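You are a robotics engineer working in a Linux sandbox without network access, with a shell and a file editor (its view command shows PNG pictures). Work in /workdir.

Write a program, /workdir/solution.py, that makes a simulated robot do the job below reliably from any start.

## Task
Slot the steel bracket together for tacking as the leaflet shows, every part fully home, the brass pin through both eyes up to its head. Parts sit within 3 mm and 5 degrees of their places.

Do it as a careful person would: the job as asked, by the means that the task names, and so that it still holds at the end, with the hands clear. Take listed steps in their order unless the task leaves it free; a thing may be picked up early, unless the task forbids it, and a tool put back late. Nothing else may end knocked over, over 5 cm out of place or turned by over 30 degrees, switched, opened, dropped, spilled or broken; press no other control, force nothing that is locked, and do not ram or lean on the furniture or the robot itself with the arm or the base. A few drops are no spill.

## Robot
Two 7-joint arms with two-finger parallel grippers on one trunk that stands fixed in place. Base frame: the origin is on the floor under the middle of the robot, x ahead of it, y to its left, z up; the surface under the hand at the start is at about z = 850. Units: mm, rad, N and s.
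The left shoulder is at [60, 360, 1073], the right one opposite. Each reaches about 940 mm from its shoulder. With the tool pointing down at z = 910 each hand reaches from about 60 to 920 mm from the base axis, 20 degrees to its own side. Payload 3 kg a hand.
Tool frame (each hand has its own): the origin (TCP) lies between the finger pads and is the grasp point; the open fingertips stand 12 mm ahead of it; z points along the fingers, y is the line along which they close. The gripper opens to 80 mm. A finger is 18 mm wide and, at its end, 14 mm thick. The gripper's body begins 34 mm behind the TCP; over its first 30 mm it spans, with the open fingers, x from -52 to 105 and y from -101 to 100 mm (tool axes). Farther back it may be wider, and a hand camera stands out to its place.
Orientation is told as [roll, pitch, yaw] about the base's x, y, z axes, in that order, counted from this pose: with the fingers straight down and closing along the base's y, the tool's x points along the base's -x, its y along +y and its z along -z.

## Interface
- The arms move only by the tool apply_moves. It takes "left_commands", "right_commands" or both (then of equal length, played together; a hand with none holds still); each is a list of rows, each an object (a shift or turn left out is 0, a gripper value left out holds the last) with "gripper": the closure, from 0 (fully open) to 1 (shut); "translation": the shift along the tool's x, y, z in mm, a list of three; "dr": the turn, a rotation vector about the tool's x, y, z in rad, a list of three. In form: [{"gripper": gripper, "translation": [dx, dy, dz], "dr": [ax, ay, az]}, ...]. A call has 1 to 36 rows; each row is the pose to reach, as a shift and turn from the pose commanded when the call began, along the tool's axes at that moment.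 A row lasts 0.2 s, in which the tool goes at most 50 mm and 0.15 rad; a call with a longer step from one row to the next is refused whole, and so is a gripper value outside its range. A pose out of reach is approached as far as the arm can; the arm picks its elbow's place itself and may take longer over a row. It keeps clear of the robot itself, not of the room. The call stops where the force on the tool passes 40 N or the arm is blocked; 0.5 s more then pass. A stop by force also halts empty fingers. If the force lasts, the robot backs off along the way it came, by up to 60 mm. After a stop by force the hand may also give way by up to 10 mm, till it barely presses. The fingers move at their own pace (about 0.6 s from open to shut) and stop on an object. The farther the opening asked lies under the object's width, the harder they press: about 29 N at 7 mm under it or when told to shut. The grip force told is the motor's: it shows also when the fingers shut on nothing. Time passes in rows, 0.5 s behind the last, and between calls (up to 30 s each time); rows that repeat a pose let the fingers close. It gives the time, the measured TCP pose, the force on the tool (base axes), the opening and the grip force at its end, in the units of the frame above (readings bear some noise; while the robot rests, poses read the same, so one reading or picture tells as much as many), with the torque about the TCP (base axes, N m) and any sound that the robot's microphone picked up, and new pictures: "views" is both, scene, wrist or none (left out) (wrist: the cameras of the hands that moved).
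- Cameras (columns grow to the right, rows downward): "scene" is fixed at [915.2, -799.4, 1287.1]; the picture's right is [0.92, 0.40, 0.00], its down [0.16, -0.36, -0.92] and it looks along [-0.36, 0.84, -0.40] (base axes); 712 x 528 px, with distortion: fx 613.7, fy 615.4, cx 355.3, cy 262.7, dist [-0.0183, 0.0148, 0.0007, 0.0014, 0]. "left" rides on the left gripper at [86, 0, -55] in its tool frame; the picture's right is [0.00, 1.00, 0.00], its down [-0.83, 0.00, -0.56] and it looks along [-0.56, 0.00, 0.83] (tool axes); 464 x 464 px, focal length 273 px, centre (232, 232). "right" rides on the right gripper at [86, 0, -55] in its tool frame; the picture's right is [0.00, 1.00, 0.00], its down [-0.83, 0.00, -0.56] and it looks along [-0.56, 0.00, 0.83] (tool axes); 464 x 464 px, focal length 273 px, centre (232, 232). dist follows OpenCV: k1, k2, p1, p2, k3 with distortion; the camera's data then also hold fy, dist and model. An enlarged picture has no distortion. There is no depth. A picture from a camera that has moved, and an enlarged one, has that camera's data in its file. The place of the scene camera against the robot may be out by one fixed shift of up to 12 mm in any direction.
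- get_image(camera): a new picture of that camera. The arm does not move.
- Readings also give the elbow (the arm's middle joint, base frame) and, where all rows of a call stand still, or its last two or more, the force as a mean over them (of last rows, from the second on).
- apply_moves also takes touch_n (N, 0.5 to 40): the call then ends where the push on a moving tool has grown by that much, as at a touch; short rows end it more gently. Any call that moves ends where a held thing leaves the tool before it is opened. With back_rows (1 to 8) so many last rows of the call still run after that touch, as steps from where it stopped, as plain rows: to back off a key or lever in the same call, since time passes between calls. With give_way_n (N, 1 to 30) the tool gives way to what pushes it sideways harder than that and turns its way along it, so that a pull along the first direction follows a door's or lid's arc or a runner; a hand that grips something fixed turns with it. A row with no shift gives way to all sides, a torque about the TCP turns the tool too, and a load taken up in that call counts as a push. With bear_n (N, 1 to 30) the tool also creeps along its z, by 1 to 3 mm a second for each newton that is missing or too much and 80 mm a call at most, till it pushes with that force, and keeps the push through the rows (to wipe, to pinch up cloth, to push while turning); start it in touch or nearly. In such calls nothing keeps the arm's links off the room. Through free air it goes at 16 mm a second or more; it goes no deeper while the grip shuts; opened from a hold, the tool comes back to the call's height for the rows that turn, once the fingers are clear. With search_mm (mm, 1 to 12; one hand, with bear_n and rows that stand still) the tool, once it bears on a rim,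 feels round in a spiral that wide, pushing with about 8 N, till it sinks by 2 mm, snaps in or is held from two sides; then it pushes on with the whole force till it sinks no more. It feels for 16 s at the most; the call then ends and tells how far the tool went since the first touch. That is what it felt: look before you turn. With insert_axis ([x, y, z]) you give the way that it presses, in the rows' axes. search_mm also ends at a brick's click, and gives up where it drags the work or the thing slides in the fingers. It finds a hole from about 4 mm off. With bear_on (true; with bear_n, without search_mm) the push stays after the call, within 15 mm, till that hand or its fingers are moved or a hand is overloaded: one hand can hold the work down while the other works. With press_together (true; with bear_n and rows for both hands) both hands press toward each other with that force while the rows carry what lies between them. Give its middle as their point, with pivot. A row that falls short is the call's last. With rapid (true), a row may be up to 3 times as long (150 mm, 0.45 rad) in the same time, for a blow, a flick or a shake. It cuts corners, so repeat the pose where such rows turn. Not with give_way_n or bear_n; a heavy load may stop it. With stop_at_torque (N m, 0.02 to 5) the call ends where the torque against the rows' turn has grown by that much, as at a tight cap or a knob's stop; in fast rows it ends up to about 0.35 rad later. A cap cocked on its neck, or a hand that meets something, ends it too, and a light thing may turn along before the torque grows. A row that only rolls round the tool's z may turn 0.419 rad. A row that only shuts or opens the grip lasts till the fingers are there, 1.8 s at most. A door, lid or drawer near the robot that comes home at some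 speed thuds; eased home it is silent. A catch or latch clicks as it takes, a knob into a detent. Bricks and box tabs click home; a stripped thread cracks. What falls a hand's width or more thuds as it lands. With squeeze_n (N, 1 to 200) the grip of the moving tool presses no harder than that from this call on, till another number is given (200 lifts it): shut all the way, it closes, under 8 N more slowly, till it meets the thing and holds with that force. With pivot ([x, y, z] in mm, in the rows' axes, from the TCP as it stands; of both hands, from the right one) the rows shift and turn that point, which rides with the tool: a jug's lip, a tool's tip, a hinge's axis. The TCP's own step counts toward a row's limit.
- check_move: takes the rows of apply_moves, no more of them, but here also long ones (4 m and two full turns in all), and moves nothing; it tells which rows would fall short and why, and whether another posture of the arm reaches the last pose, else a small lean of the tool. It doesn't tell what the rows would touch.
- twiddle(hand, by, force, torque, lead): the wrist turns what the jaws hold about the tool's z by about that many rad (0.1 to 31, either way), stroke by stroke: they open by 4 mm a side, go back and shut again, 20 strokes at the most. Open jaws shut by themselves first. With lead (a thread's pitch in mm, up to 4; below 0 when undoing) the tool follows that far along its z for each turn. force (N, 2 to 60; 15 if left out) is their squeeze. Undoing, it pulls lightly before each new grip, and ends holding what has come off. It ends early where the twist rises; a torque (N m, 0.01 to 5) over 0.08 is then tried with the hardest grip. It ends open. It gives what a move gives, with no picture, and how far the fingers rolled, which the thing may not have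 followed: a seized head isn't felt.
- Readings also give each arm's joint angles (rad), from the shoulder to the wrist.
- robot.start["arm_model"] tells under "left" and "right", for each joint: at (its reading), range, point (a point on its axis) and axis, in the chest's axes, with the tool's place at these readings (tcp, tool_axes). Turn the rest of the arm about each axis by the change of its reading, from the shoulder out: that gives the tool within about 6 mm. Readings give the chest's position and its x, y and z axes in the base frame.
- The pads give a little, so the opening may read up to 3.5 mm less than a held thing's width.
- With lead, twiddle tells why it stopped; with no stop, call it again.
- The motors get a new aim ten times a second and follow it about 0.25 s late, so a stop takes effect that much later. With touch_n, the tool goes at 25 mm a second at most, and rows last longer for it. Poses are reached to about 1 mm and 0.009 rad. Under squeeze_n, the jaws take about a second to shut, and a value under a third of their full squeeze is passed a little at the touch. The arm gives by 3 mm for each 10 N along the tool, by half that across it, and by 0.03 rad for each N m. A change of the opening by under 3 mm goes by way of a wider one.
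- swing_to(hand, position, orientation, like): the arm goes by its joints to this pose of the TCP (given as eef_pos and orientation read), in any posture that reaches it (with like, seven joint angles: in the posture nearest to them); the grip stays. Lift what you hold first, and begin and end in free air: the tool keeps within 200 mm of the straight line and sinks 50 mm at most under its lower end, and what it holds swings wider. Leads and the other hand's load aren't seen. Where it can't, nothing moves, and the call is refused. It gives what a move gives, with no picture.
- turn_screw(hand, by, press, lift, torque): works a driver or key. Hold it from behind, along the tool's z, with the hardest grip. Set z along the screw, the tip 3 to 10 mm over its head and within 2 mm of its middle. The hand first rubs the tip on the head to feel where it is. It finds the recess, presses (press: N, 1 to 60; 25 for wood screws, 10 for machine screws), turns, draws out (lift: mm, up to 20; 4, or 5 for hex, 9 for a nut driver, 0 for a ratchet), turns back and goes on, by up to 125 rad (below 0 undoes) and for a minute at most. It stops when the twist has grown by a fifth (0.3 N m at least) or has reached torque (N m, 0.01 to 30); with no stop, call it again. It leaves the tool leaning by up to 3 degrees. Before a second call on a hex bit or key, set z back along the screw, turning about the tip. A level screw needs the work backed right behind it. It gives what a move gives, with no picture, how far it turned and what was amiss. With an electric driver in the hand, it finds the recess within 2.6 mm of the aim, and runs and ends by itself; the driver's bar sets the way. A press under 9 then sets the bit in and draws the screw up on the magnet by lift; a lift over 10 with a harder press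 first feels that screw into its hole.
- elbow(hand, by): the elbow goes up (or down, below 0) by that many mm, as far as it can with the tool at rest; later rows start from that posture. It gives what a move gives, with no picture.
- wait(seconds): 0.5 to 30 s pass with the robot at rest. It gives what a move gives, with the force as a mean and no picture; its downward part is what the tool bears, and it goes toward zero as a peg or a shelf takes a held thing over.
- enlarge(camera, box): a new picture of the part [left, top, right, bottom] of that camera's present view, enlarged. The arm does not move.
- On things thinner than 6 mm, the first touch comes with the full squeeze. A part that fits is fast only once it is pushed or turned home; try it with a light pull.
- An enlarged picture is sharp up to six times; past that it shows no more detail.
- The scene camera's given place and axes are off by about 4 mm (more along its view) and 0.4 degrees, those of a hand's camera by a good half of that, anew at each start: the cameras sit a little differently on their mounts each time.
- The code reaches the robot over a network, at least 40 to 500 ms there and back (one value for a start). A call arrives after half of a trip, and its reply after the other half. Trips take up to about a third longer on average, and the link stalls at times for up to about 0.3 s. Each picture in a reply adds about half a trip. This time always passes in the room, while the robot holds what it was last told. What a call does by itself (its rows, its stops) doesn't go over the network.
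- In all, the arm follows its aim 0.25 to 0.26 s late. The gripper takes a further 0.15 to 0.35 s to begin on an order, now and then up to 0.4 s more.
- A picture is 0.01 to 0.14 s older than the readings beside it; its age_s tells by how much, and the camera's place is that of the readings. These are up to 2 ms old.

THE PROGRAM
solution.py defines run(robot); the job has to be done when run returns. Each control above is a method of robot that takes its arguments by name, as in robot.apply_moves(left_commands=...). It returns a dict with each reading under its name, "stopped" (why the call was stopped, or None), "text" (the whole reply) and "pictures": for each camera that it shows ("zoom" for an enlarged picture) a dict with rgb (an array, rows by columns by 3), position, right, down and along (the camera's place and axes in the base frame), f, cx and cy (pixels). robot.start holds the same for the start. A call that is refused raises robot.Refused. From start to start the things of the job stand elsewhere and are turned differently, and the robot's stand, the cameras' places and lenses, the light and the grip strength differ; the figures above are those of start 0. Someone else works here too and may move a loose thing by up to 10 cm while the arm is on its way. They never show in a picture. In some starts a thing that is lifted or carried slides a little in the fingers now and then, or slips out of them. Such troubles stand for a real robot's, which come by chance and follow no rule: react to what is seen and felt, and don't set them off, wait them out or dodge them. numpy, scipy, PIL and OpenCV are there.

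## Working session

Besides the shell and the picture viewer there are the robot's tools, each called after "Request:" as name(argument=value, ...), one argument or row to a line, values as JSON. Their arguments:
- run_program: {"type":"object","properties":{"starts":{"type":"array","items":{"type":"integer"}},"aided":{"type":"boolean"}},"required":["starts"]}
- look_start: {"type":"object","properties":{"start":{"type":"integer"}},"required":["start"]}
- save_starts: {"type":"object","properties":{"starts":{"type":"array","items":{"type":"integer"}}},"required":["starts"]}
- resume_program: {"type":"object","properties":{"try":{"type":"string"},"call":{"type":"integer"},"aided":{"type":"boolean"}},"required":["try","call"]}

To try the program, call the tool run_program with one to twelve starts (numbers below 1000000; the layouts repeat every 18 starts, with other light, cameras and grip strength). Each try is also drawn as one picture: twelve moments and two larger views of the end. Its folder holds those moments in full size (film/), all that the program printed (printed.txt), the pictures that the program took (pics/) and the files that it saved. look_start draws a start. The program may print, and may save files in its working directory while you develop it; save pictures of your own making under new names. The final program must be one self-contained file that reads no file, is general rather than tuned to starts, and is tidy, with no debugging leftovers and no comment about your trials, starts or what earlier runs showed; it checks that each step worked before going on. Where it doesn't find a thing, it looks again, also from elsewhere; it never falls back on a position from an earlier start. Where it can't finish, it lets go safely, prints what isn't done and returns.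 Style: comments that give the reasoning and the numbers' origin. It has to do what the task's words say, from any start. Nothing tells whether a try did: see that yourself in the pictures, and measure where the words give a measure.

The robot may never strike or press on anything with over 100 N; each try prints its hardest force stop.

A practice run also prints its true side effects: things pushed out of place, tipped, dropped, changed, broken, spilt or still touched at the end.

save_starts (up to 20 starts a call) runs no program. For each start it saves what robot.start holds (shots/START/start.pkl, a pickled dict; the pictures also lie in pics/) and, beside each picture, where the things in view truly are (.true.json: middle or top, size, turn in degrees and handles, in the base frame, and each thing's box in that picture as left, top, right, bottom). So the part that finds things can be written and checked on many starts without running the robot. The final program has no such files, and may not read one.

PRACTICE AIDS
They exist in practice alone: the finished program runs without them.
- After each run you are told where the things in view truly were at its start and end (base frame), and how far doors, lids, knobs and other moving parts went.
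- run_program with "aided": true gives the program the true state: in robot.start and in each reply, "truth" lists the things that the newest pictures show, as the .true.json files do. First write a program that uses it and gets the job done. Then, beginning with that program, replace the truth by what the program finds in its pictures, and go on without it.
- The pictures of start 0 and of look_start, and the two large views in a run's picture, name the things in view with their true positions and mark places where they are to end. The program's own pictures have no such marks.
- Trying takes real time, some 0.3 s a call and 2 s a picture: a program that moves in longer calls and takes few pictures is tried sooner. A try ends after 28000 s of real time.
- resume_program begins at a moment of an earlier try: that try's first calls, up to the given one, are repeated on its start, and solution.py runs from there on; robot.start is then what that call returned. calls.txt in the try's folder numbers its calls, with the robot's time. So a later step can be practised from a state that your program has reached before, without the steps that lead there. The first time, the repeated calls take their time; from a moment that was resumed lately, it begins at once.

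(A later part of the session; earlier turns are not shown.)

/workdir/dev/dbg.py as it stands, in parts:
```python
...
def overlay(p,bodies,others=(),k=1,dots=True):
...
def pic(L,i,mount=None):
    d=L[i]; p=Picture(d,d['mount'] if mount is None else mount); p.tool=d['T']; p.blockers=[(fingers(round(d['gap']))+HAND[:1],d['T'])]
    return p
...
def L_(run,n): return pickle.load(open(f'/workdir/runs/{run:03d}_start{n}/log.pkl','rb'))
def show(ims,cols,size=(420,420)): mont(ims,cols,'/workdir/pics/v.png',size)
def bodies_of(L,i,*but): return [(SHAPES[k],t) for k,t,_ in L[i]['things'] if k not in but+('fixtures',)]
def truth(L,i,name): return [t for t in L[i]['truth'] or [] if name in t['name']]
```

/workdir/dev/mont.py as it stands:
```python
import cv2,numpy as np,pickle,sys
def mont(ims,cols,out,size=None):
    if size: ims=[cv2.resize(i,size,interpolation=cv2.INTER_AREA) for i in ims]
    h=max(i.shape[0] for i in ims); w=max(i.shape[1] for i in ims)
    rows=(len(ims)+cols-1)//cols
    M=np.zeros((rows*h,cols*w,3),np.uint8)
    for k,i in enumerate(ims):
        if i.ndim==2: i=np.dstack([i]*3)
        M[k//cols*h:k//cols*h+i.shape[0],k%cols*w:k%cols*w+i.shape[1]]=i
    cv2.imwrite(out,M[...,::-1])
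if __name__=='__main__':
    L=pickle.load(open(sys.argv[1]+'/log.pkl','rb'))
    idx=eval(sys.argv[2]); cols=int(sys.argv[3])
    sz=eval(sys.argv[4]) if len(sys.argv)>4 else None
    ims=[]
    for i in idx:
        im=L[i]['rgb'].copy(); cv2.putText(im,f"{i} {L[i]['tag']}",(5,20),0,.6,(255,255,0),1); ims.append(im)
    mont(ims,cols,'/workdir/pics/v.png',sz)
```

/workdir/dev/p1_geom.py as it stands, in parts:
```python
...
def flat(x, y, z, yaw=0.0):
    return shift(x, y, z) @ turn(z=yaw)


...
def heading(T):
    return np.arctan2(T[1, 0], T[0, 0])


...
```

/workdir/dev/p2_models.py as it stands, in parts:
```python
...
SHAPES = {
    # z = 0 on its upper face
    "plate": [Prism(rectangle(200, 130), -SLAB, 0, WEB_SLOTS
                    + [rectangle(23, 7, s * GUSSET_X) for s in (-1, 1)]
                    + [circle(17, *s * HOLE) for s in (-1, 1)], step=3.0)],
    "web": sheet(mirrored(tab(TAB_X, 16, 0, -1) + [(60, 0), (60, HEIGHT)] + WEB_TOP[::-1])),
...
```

```bash
cd /workdir/runs; for s in 70 66 75 62; do echo == $s; grep -E "DRAG|dragged|examined|or fallen" 022_start$s/notes.txt | python3 -c "
import sys,re
last=None;out=[]
for l in sys.stdin:
    if 'DRAG' in l:
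        if out: print(out[0],'->',last)
        out=[f'{last} '+l.split('DRAG')[1].strip()]
    elif 'dragged' in l: out[0]+=' '+l.split('dragged')[1].strip()
    else: last=re.findall(r'\[[-\d. ]+\]',l)[1]
" | head -9; done; sed -n '/^\[51\] STAND UP/,/^\[73\]/p' 022_start57/notes.txt | cut -c1-150 | grep -v -E "own|rack|leaflet|plate" | head -24;  sed -n '/^\[90\] STAND UP/,/^\[99\]/p' 022_start62/notes.txt | cut -c1-150 | grep -v -E "own|rack|leaflet|plate" | head -12
```

```text
== 70
[661.2 -191.7 860.8] web right 1.01 [-0.062 30.0 0.000] [0.000 25.5 -0.100] [0.4 -7.0 11.2] -> [661.7 -190.1 860.4]
[661.7 -190.1 860.4] web right 1.14 [-0.062 30.0 0.000] [1.1 24.0 0.2] [-0.5 -10.0 11.4] -> [662.5 -187.1 860.5]
[662.5 -187.1 860.5] web right 1.51 [14.1 14.2 0.000] [6.8 5.6 0.100] [0.4 -1.0 1.0] -> [663.7 -186.4 860.7]
[663.7 -186.4 860.7] web right 1.51 [14.1 14.2 0.000] [13.6 11.8 0.000] [-7.3 -4.7 12.5] -> [665.3 -185.4 860.7]
[665.3 -185.4 860.7] web right 1.14 [-0.042 20.0 0.000] [0.7 16.6 0.1] [-1.1 -7.6 11.8] -> [665.5 -184.6 860.3]
== 66
[423.8 -139.1 866.5] web left 0.71 [-45.0 0.7 0.000] [-38.3 0.4 -9.7] [11.7 -1.2 12.4] -> [398.3 -148.6 853.4]
[398.3 -148.6 853.4] web left 0.49 [-12.0 0.2 0.000] [-6.2 0.2 0.3] [10.0 -1.3 12.2] -> [396.9 -150.4 853.5]
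[396.9 -150.4 853.5] web left 0.47 [-12.0 0.2 0.000] [-5.7 0.5 0.2] [11.7 0.9 13.1] -> [396.1 -150.6 853.3]
[396.1 -150.6 853.3] web left 0.51 [-12.0 0.2 0.000] [-7.3 0.7 0.000] [11.1 0.9 11.6] -> [395.7 -151.1 853.4]
[395.7 -151.1 853.4] web left 0.50 [-12.0 0.2 0.000] [-7.2 -0.2 0.100] [10.2 1.0 12.3] -> [395.5 -151.4 853.3]
[395.5 -151.4 853.3] web left 0.51 [-12.0 0.2 0.000] [-8.6 0.3 -0.4] [8.0 1.2 12.1] -> [395.0 -152.0 853.0]
[395.0 -152.0 853.0] web left 0.59 [-12.0 0.2 0.000] [-6.2 -0.7 0.4] [10.4 -1.1 11.4] -> [394.5 -152.4 853.1]
[394.5 -152.4 853.1] web left 0.56 [-12.0 0.2 0.000] [-6.6 -1.0 0.1] [10.8 0.4 12.5] -> [564.3 -4.1 877.4]
[564.3 -4.1 877.4] rib right 0.28 [-45.0 0.8 0.000] [-42.0 0.5 -4.0] [8.9 -0.3 12.0] -> [560.5 -0.1 877.5]
== 75
[380.8 -128.3 875.4] web left 0.45 [31.3 32.3 0.000] [22.6 23.8 -0.4] [-18.8 -15.0 11.8] -> [414.9 -115.6 869.0]
[414.9 -115.6 869.0] web left 0.52 [-21.4 -21.0 0.000] [-18.9 -19.9 -9.5] [4.0 3.0 12.1] -> [376.9 -132.1 853.0]
== 62
[404.4 -106.0 877.8] web right 0.18 [-12.0 -0.019 0.000] [-7.0 0.5 0.100] [9.9 0.010 12.0] -> [398.8 -105.3 878.1]
[398.8 -105.3 878.1] web right 0.25 [-12.0 -0.019 0.000] [-6.6 1.1 0.3] [9.3 0.6 12.0] -> [397.6 -103.7 878.0]
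[397.6 -103.7 878.0] web right 0.25 [-12.0 -0.019 0.000] [-8.2 0.6 0.000] [5.6 -1.6 12.3] -> [396.4 -102.8 878.1]
[396.4 -102.8 878.1] web right 0.24 [-12.0 -0.019 0.000] [-7.2 0.8 -0.100] [10.3 0.4 11.5] -> [394.8 -101.4 877.9]
[394.8 -101.4 877.9] web right 0.25 [-12.0 -0.019 0.000] [-7.1 0.8 0.1] [6.4 -1.0 12.2] -> [394.1 -100.5 877.9]
[394.1 -100.5 877.9] web right 0.27 [-8.5 8.5 0.000] [-6.7 6.7 -0.2] [0.9 -6.4 11.5] -> [390.5 -96.7 878.0]
[51] STAND UP rib [('left', 13, 50), ('right', 11, 6.0)]
[56] mount left 5 [-0.3 -2.0 -1.3 -0.002 -0.004 0.001]
[57] sight rib [-0.5 0.009 0.7 -0.001 0.000 0.001] 0.74 exposure 0.60
[57] gripped rib 62.10 [0.037 0.7 0.018 -0.001 -0.005 -0.002] [1.5 1.9 0.3]
[57] SETBACK the rib is not where it was
[64] examined rib 3 [454.9 -53.4 877.6] [-0.7 -0.7 0.000] 0.78
[64]    TRUTH True err [0.6 -1.5 -0.4] h28 t90 mine t90
[64] STAND UP rib [('left', 13, 50), ('right', 11, 6.0)]
[65] sight rib [-0.5 0.011 0.7 -0.002 -0.002 0.000] 0.73 exposure 0.61
[65] gripped rib 61.80 [-0.4 1.3 0.2 -0.002 -0.002 0.002] [1.4 1.9 0.4]
[65] SETBACK the rib is not where it was
[72] examined rib 3 [454.7 -53.5 877.5] [-0.7 -0.7 -0.000] 0.78
[72]    TRUTH True err [0.4 -1.5 -0.6] h28 t90 mine t90
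[72] STAND UP rib [('left', 13, 50), ('right', 11, 6.0)]
[73] sight rib [-0.2 0.014 0.5 -0.002 -0.002 0.002] 0.73 exposure 0.60
[90] STAND UP rib [('right', 9, 50), ('left', 11, 6.0)]
[91] sight rib [1.1 0.002 0.5 -0.001 -0.003 0.000] 0.81 exposure 0.60
[91] gripped rib 61.90 [-0.2 -0.4 0.3 0.004 -0.003 0.003] [-0.020 -0.080 0.2]
[91] SETBACK the rib is not where it was
[98] examined rib 3 [494.9 -18.1 877.8] [0.7 0.7 0.004] 0.78
[98]    TRUTH True err [0.6 -1.5 -0.1] h28 t90 mine t90
[98] STAND UP rib [('right', 10, 50), ('left', 11, 6.0)]
[99] sight rib [0.065 -0.005 -0.2 0.000 -0.001 -0.000] 0.81 exposure 0.60
```

```bash
cd /workdir/runs; sed -n '/^\[147\] set down/,/^\[183\]/p' 022_start80/notes.txt | cut -c1-170 | grep -v -E "own|leaflet|\] load" | head -40; echo; sed -n '/^\[123\] handed/,/^\[135\]/p' 022_start75/notes.txt | cut -c1-170 | grep -v -E " own|leaflet" | head -20; grep -n -E "stopped" 022_start80/calls.txt | head -5 | cut -c1-260
```

```text
[148] sight rib [0.7 -0.3 0.004 -0.001 -0.000 0.001] 0.84 exposure 0.26
[148] SETBACK no hand can bring a rib to its seat
[152] rack [532.8 -39.5] -0.78 0.48
[152] plate [767.8 105.0] 0.80
[152] sight rack [0.079 0.027 0.8 -0.000 0.000 -0.001] 0.51 exposure 3.65
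[152] SETBACK no hand can bring a rib to its seat
[156] rack [533.0 -39.5] -0.79 0.48
[156] plate [605.7 -323.0] 0.64
[156] sight rack [-0.017 0.090 1.0 -0.000 -0.000 -0.001] 0.52 exposure 3.64
[158] stray [500.0 -280.0] 2 boss [499.9 -279.6 858.0] [-0.001 0.013 1.0] 0.70
[160] stray [680.0 -134.0] 2 boss [679.5 -133.3 858.0] [-0.009 -0.004 1.0] 0.72
[160] PLAN rib right 0.39 0.00
[161] sight rib [0.006 0.2 0.002 -0.001 -0.000 -0.003] 0.80 exposure 0.26
[161] gripped rib 6.00 [-0.4 0.080 -0.1 0.001 0.002 0.003] [-0.060 0.1 0.2]
[163] sight plate [-0.3 -0.4 0.4 0.000 -0.000 -0.002] 0.72 exposure 0.56
[165] sight plate [-0.063 0.084 0.6 0.000 -0.000 -0.000] 0.71 exposure 0.50
[165] touch -0.56 [-0.2 -0.042 -0.6 0.002 0.000 0.002] [-0.7 0.5 0.1] True
[166] sight plate [0.002 0.1 0.7 0.000 -0.000 -0.000] 0.70 exposure 0.47
[167] sight rib [-0.3 0.019 -0.002 0.001 -0.000 0.001] 0.82 exposure 0.27
[167] seated rib [-0.3 0.019 -0.002 0.001 -0.000 0.001]
[167] PLAN rib right 0.39 0.00
[168] sight rib [0.094 0.3 0.001 0.002 0.000 0.000] 0.81 exposure 0.26
[168] gripped rib 5.90 [-0.079 -0.048 0.026 0.001 0.005 0.001] [-0.030 0.060 -0.010]
[168] INJECT rib rack 5.4
[168] DROPPED rib [530.4 20.9 974.9] None
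[168] SETBACK the rib is not where it was
[172] rack [532.7 -39.5] -0.79 0.47
[172] plate [767.0 105.9] 0.78
[172] sight rack [-0.010 0.1 1.0 -0.000 0.000 -0.001] 0.53 exposure 3.76
[175] examined rib 3 [530.0 21.5 871.6] [-0.032 -0.040 1.0] 0.39
[175]   or fallen [530.6 22.0 874.7] [0.001 -0.002 1.0] 0.69
[175]    TRUTH True err [-0.3 -0.100 -0.3] h50 t0 mine t0
[177] stray [680.0 -134.0] 2 boss [679.5 -133.3 858.0] [-0.009 -0.004 1.0] 0.73
[179] stray [500.0 -280.0] 2 boss [499.8 -279.8 857.6] [0.006 0.020 1.0] 0.68
[179] SETBACK no hand can bring a rib to its seat
[183] rack [532.8 -39.7] -0.79 0.49

[123] handed over 5.40 [0.070 0.3 -0.080]
[124] load gusset [-0.8 0.028 -0.3 -0.001 -0.001 -0.000] 0.83 | 0.37 [-0.8 -0.3 -0.001] 0.61 [-0.7 -0.5 -0.000] 0.63
[124] touch 0.86 [0.2 -0.099 0.9 -0.005 -0.002 -0.002] [0.000 0.1 0.3] True
[124] set down gusset [0.2 -0.099 0.9 -0.005 -0.002 -0.002]
[125] sight gusset [0.8 -0.3 -0.001 -0.003 -0.000 0.001] 0.80 exposure 0.35
[125] SETBACK no hand can bring a gusset to its seat
[129] rack [542.1 -27.2] -0.79 0.60
[129] plate [769.2 105.4] 0.80
[129] sight rack [0.033 0.063 -0.1 -0.000 -0.000 -0.001] 0.64 exposure 3.89
[129] SETBACK no hand can bring a gusset to its seat
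[133] rack [542.1 -27.2] -0.79 0.60
[133] plate [612.4 -325.7] 0.79
[133] sight rack [0.086 0.071 0.1 -0.000 -0.000 -0.001] 0.64 exposure 3.89
[135] stray [708.0 -114.0] 2 boss [708.3 -114.7 857.6] [-0.007 0.008 1.0] 0.71
```

```bash
cd /workdir/runs; grep -E "INJECT|DROPPED|examined|fallen|TRUTH|STAND UP|DRAG|dragged|SETBACK|stray|survey:" 022_start63/notes.txt | cut -c1-150 | head -36; ls 022_start63; cat ../dev/mock.py | head -70
```

```text
[10] stray [334.0 -184.0] 2 boss [324.6 -176.3 860.8] [0.7 -0.7 -0.016] 0.36
[12] stray [742.0 -236.0] 2 boss [745.4 -230.2 861.8] [-0.1 -1.0 -0.002] 0.57
[14] stray [816.0 -90.0] 2 boss [817.5 -89.0 865.9] [-0.006 0.004 1.0] 0.66
[36] INJECT web rack -3.7
[36] DROPPED web [451.0 -43.8 991.2] None
[36] SETBACK the web is not where it was
[43] examined web 3 [443.3 -46.8 863.3] [0.081 0.011 1.0] 0.21
[43]   or fallen [444.3 -55.9 875.0] [-0.6 -0.7 -0.4] 0.43
[43]    TRUTH False err [28.6 32.8 33.7] h11 t104 mine t0
[46] stray [382.0 -72.0] 3 web [389.7 -114.5 850.6] [0.7 0.7 0.2] 0.44
[49] stray [380.0 -120.0] 3 web [391.8 -110.0 854.0] [0.7 0.7 0.2] 0.33
[52] stray [436.0 -124.0] 3 web [388.2 -114.0 852.0] [0.7 0.7 0.2] 0.32
[55] stray [426.0 -72.0] 3 web [440.4 -54.4 876.5] [-0.6 -0.7 -0.4] 0.40
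[58] stray [394.0 -30.0] 3 web [384.2 -23.9 902.4] [-0.7 -0.7 0.012] 0.39
[61] stray [350.0 -16.0] 3 web [332.6 24.1 898.2] [-0.6 0.013 -0.8] 0.41
[64] stray [462.0 -100.0] 3 web [440.2 -54.2 874.0] [-0.6 -0.7 -0.4] 0.38
[67] stray [492.0 -126.0] 3 web [442.2 -98.0 912.0] [0.4 0.4 -0.8] 0.29
[69] survey: the left arm did not get there (the arm fell short)
[76] stray [382.0 -74.0] 3 web [417.4 -54.4 918.5] [0.2 0.2 -1.0] 0.35
[79] stray [378.0 -116.0] 3 web [394.0 -109.2 851.3] [0.7 0.7 0.2] 0.32
[82] stray [434.0 -122.0] 3 web [389.9 -112.9 852.2] [0.7 0.7 0.1] 0.32
[85] stray [418.0 -76.0] 3 web [440.5 -55.2 876.8] [-0.6 -0.7 -0.4] 0.38
[88] stray [394.0 -30.0] 3 web [367.7 -38.5 900.8] [-0.4 0.4 -0.8] 0.36
[91] stray [466.0 -102.0] 3 web [446.1 -53.4 874.5] [-0.6 -0.7 -0.4] 0.37
[94] stray [356.0 -16.0] 3 web [377.5 19.5 906.7] [-0.056 0.074 -1.0] 0.35
[97] stray [324.0 -110.0] 3 web [312.2 -45.0 903.1] [-0.016 -1.0 -0.021] 0.33
[100] stray [478.0 -136.0] 3 web [504.2 -142.3 916.3] [-0.3 0.3 -0.9] 0.27
[103] stray [530.0 -178.0] 3 web [570.8 -154.4 863.6] [-0.096 0.2 1.0] 0.28
[106] stray [316.0 -182.0] 3 web [296.9 -240.7 902.0] [-0.7 0.7 0.019] 0.37
[109] stray [354.0 -52.0] 3 web [320.7 -55.2 907.9] [-0.1 0.1 -1.0] 0.34
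[109] survey: a web is not to be seen
[116] stray [376.0 -114.0] 3 web [429.9 -69.3 886.7] [-0.7 -0.6 -0.3] 0.32
[119] stray [382.0 -72.0] 3 web [390.0 -114.4 850.0] [0.6 0.7 0.2] 0.44
[122] stray [448.0 -130.0] 3 web [391.4 -112.1 853.0] [0.7 0.7 0.2] 0.33
[125] stray [392.0 -30.0] 3 web [385.4 -23.6 899.3] [-0.4 0.4 -0.8] 0.39
[128] stray [428.0 -74.0] 3 web [440.3 -54.9 873.9] [-0.6 -0.7 -0.4] 0.40
calls.txt
film
film.png
log.pkl
notes.txt
pics
printed.txt
solution.py
# kinematic dry run of the planner on the saved layouts
from dbg import *
import json,time,traceback
NOTES=[]
def _f(v): return np.array2string(v,precision=1,suppress_small=True) if isinstance(v,np.ndarray) else ('%.2f'%v if isinstance(v,(float,np.floating)) else str(v))
def note(*a): NOTES.append(' '.join(map(_f,a)))
import dbg; dbg.note=note
class R: pass
def truth_of(n):
    out={}
    for f in glob.glob(f'/workdir/shots/{n}/pics/*.true.json'):
        d=json.load(open(f)); d=d['things'] if isinstance(d,dict) else d
        for t in d: out[t['name'],tuple(t['centre'])]=t
    return list(out.values())
try: LEAF=pickle.load(open('/workdir/dev/leaf.pkl','rb'))
except Exception: LEAF={17:shift(190,218,-12)}
import os; SIGN=int(os.environ.get('SIGN',1))
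def setup(n,rng=None):
    r=R(); r.start=pickle.load(open(f'/workdir/shots/{n}/start.pkl','rb')); self=Job(r)
    tr=truth_of(n); get=lambda k:[t for t in tr if k in t['name']]
    yaw=np.radians(get('web')[0]['yaw']); pin=get('pin')[0]
    T=flat(*pin['centre'][:2],862,yaw)@shift(-72.5,-147)
    self.rack=Thing('rack',T); self.leaflet=Thing('leaflet',T@LEAF.get(n,shift(190,190,-12))); self.fixtures=Thing('fixtures',T); self.clutter=np.zeros(CHART.shape[:2])
    t=get('foot')[0]; self.plate=Thing('plate',flat(*t['centre'][:2],858,np.radians(t['yaw'])))
    self.parts=[Thing(k,T@t) for k,t in RACKED]
    for t in get('boss'):
        if t['tilt']>45: self.parts.append(Thing('boss',flat(*t['centre'][:2],862,np.radians(t['yaw'])+SIGN*PI/2)@turn(y=-PI/2)@shift(z=-3.5)))
        else: self.parts.append(Thing('boss',shift(*t['centre'])@shift(z=-3.5)))
    assert len(get('boss'))==2,n
    return self
STAT=dict(rows=0,worst=99,reach=0)
JOB=[]
def play(self,poses,gap=None,pressing=False,**o):
    job=JOB[0]
    if gap is not None and gap>0: self.gap=gap
    if gap==0: self.gap=job.want-1
    if 'bear_n' not in o and 'touch_n' not in o and CHECK:
        room=Room(job.things(self.part))
        for T in poses:
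            r=room(self,T,self.gap); s=min(self.posture(T)[2:3])
            if r<0 and norm(T[:3,3]-self.pose[:3,3])>1 and not job.towing: NOTES.append('!! room %.1f at %s'%(r,T[:3,3].round())); STAT['worst']=min(STAT['worst'],r)
            if s<-4: NOTES.append('!! reach %.1f at %s'%(s,T[:3,3].round())); STAT['reach']=min(STAT['reach'],s)
    STAT['rows']+=len(poses)+3
    self.pose=self.aim=poses[-1]; self.reply={'stopped':None}
    if self.part: self.part.T=self.pose@self.grip
import os; CHECK=bool(os.environ.get("CHECK"))
Arm.play=play; Arm.picture=lambda self,points=None:None
Bench.sight=lambda self,p,thing,*a,**k: thing.T
Bench.sight_load=lambda *a,**k:None
def cal(self,arm): arm.calibrated=True
Bench.calibrate=cal
_pick=Job.grasp
def pick(self,thing,plan): self.want=plan.width; _pick(self,thing,plan)
Job.grasp=pick
_tow=Job.tow
def tow(self,*a):
    self.towing=True; _tow(self,*a); self.towing=False
Job.tow=tow; Job.towing=False
def lower(self,arm,home,*a): arm.play([home@inv(arm.grip)],touch_n=1); return True
Job.lower=Job.slide_pin=lower
Job.bare=lambda s,spot:True
def dry(job,verbose=False):
    JOB[:]=[job]; NOTES.clear(); STAT.update(rows=0,worst=99,reach=0); t0=time.time(); err=''
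    job.arms[0].calibrated=True
    try:
        for kind,count in COUNT.items():
            while len(job.seated(kind))<count:
                job.install(kind)
                if sum(n.startswith('set down') for n in NOTES)>6: raise Trouble('loop')
    except Trouble as e: err=repr(e)
```

```bash
cd /workdir/dev; cat > h1.py <<'E'
from dbg import *
L=L_(22,63)
for i in (41,42,43,44,45,46): print(i,L[i]['cam'],[(t['centre'],t['tilt'],t['yaw']) for t in truth(L,i,'web')][:2])
ims=[overlay(pic(L,i),bodies_of(L,i,'leaflet')) for i in (41,42,43,44,45,46)]
del L
L=L_(22,80)
for i in (149,150): ims.append(overlay(pic(L,i),[(SHAPES['plate'],flat(767.8,105,858,0))]) if 0 else pic(L,i).rgb)
print([ (k,t[:3,3].round(),round(heading(t),2)) for k,t,_ in L[153]['things'] if k in('plate','leaflet','rack')])
T=[t for k,t,_ in L[153]['things'] if k=='plate'][0]
ims[-2:]=[overlay(pic(L,i),[(SHAPES['plate'],T)],bodies_of(L,153,'plate','web')) for i in (149,152)]
show(ims,4,(400,400))
E
python3 h1.py
```

```text
41 right [([421.0, -79.0, 861.0], 104, -42.0), ([481.0, -13.0, 894.0], 0, -44.0)]
42 right [([421.0, -79.0, 861.0], 104, -42.0), ([481.0, -13.0, 894.0], 0, -44.0)]
43 right [([421.0, -79.0, 861.0], 104, -42.0), ([481.0, -13.0, 894.0], 0, -44.0)]
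44 right [([421.0, -79.0, 861.0], 104, -42.0), ([481.0, -13.0, 894.0], 0, -44.0)]
45 right [([421.0, -79.0, 861.0], 104, -42.0), ([481.0, -13.0, 894.0], 0, -44.0)]
46 right [([421.0, -79.0, 861.0], 104, -42.0), ([481.0, -13.0, 894.0], 0, -44.0)]
[('rack', array([533., -40., 862.]), np.float64(-0.79)), ('leaflet', array([802., -21., 851.]), np.float64(-0.79)), ('plate', array([768., 105., 858.]), np.float64(2.35))]
```

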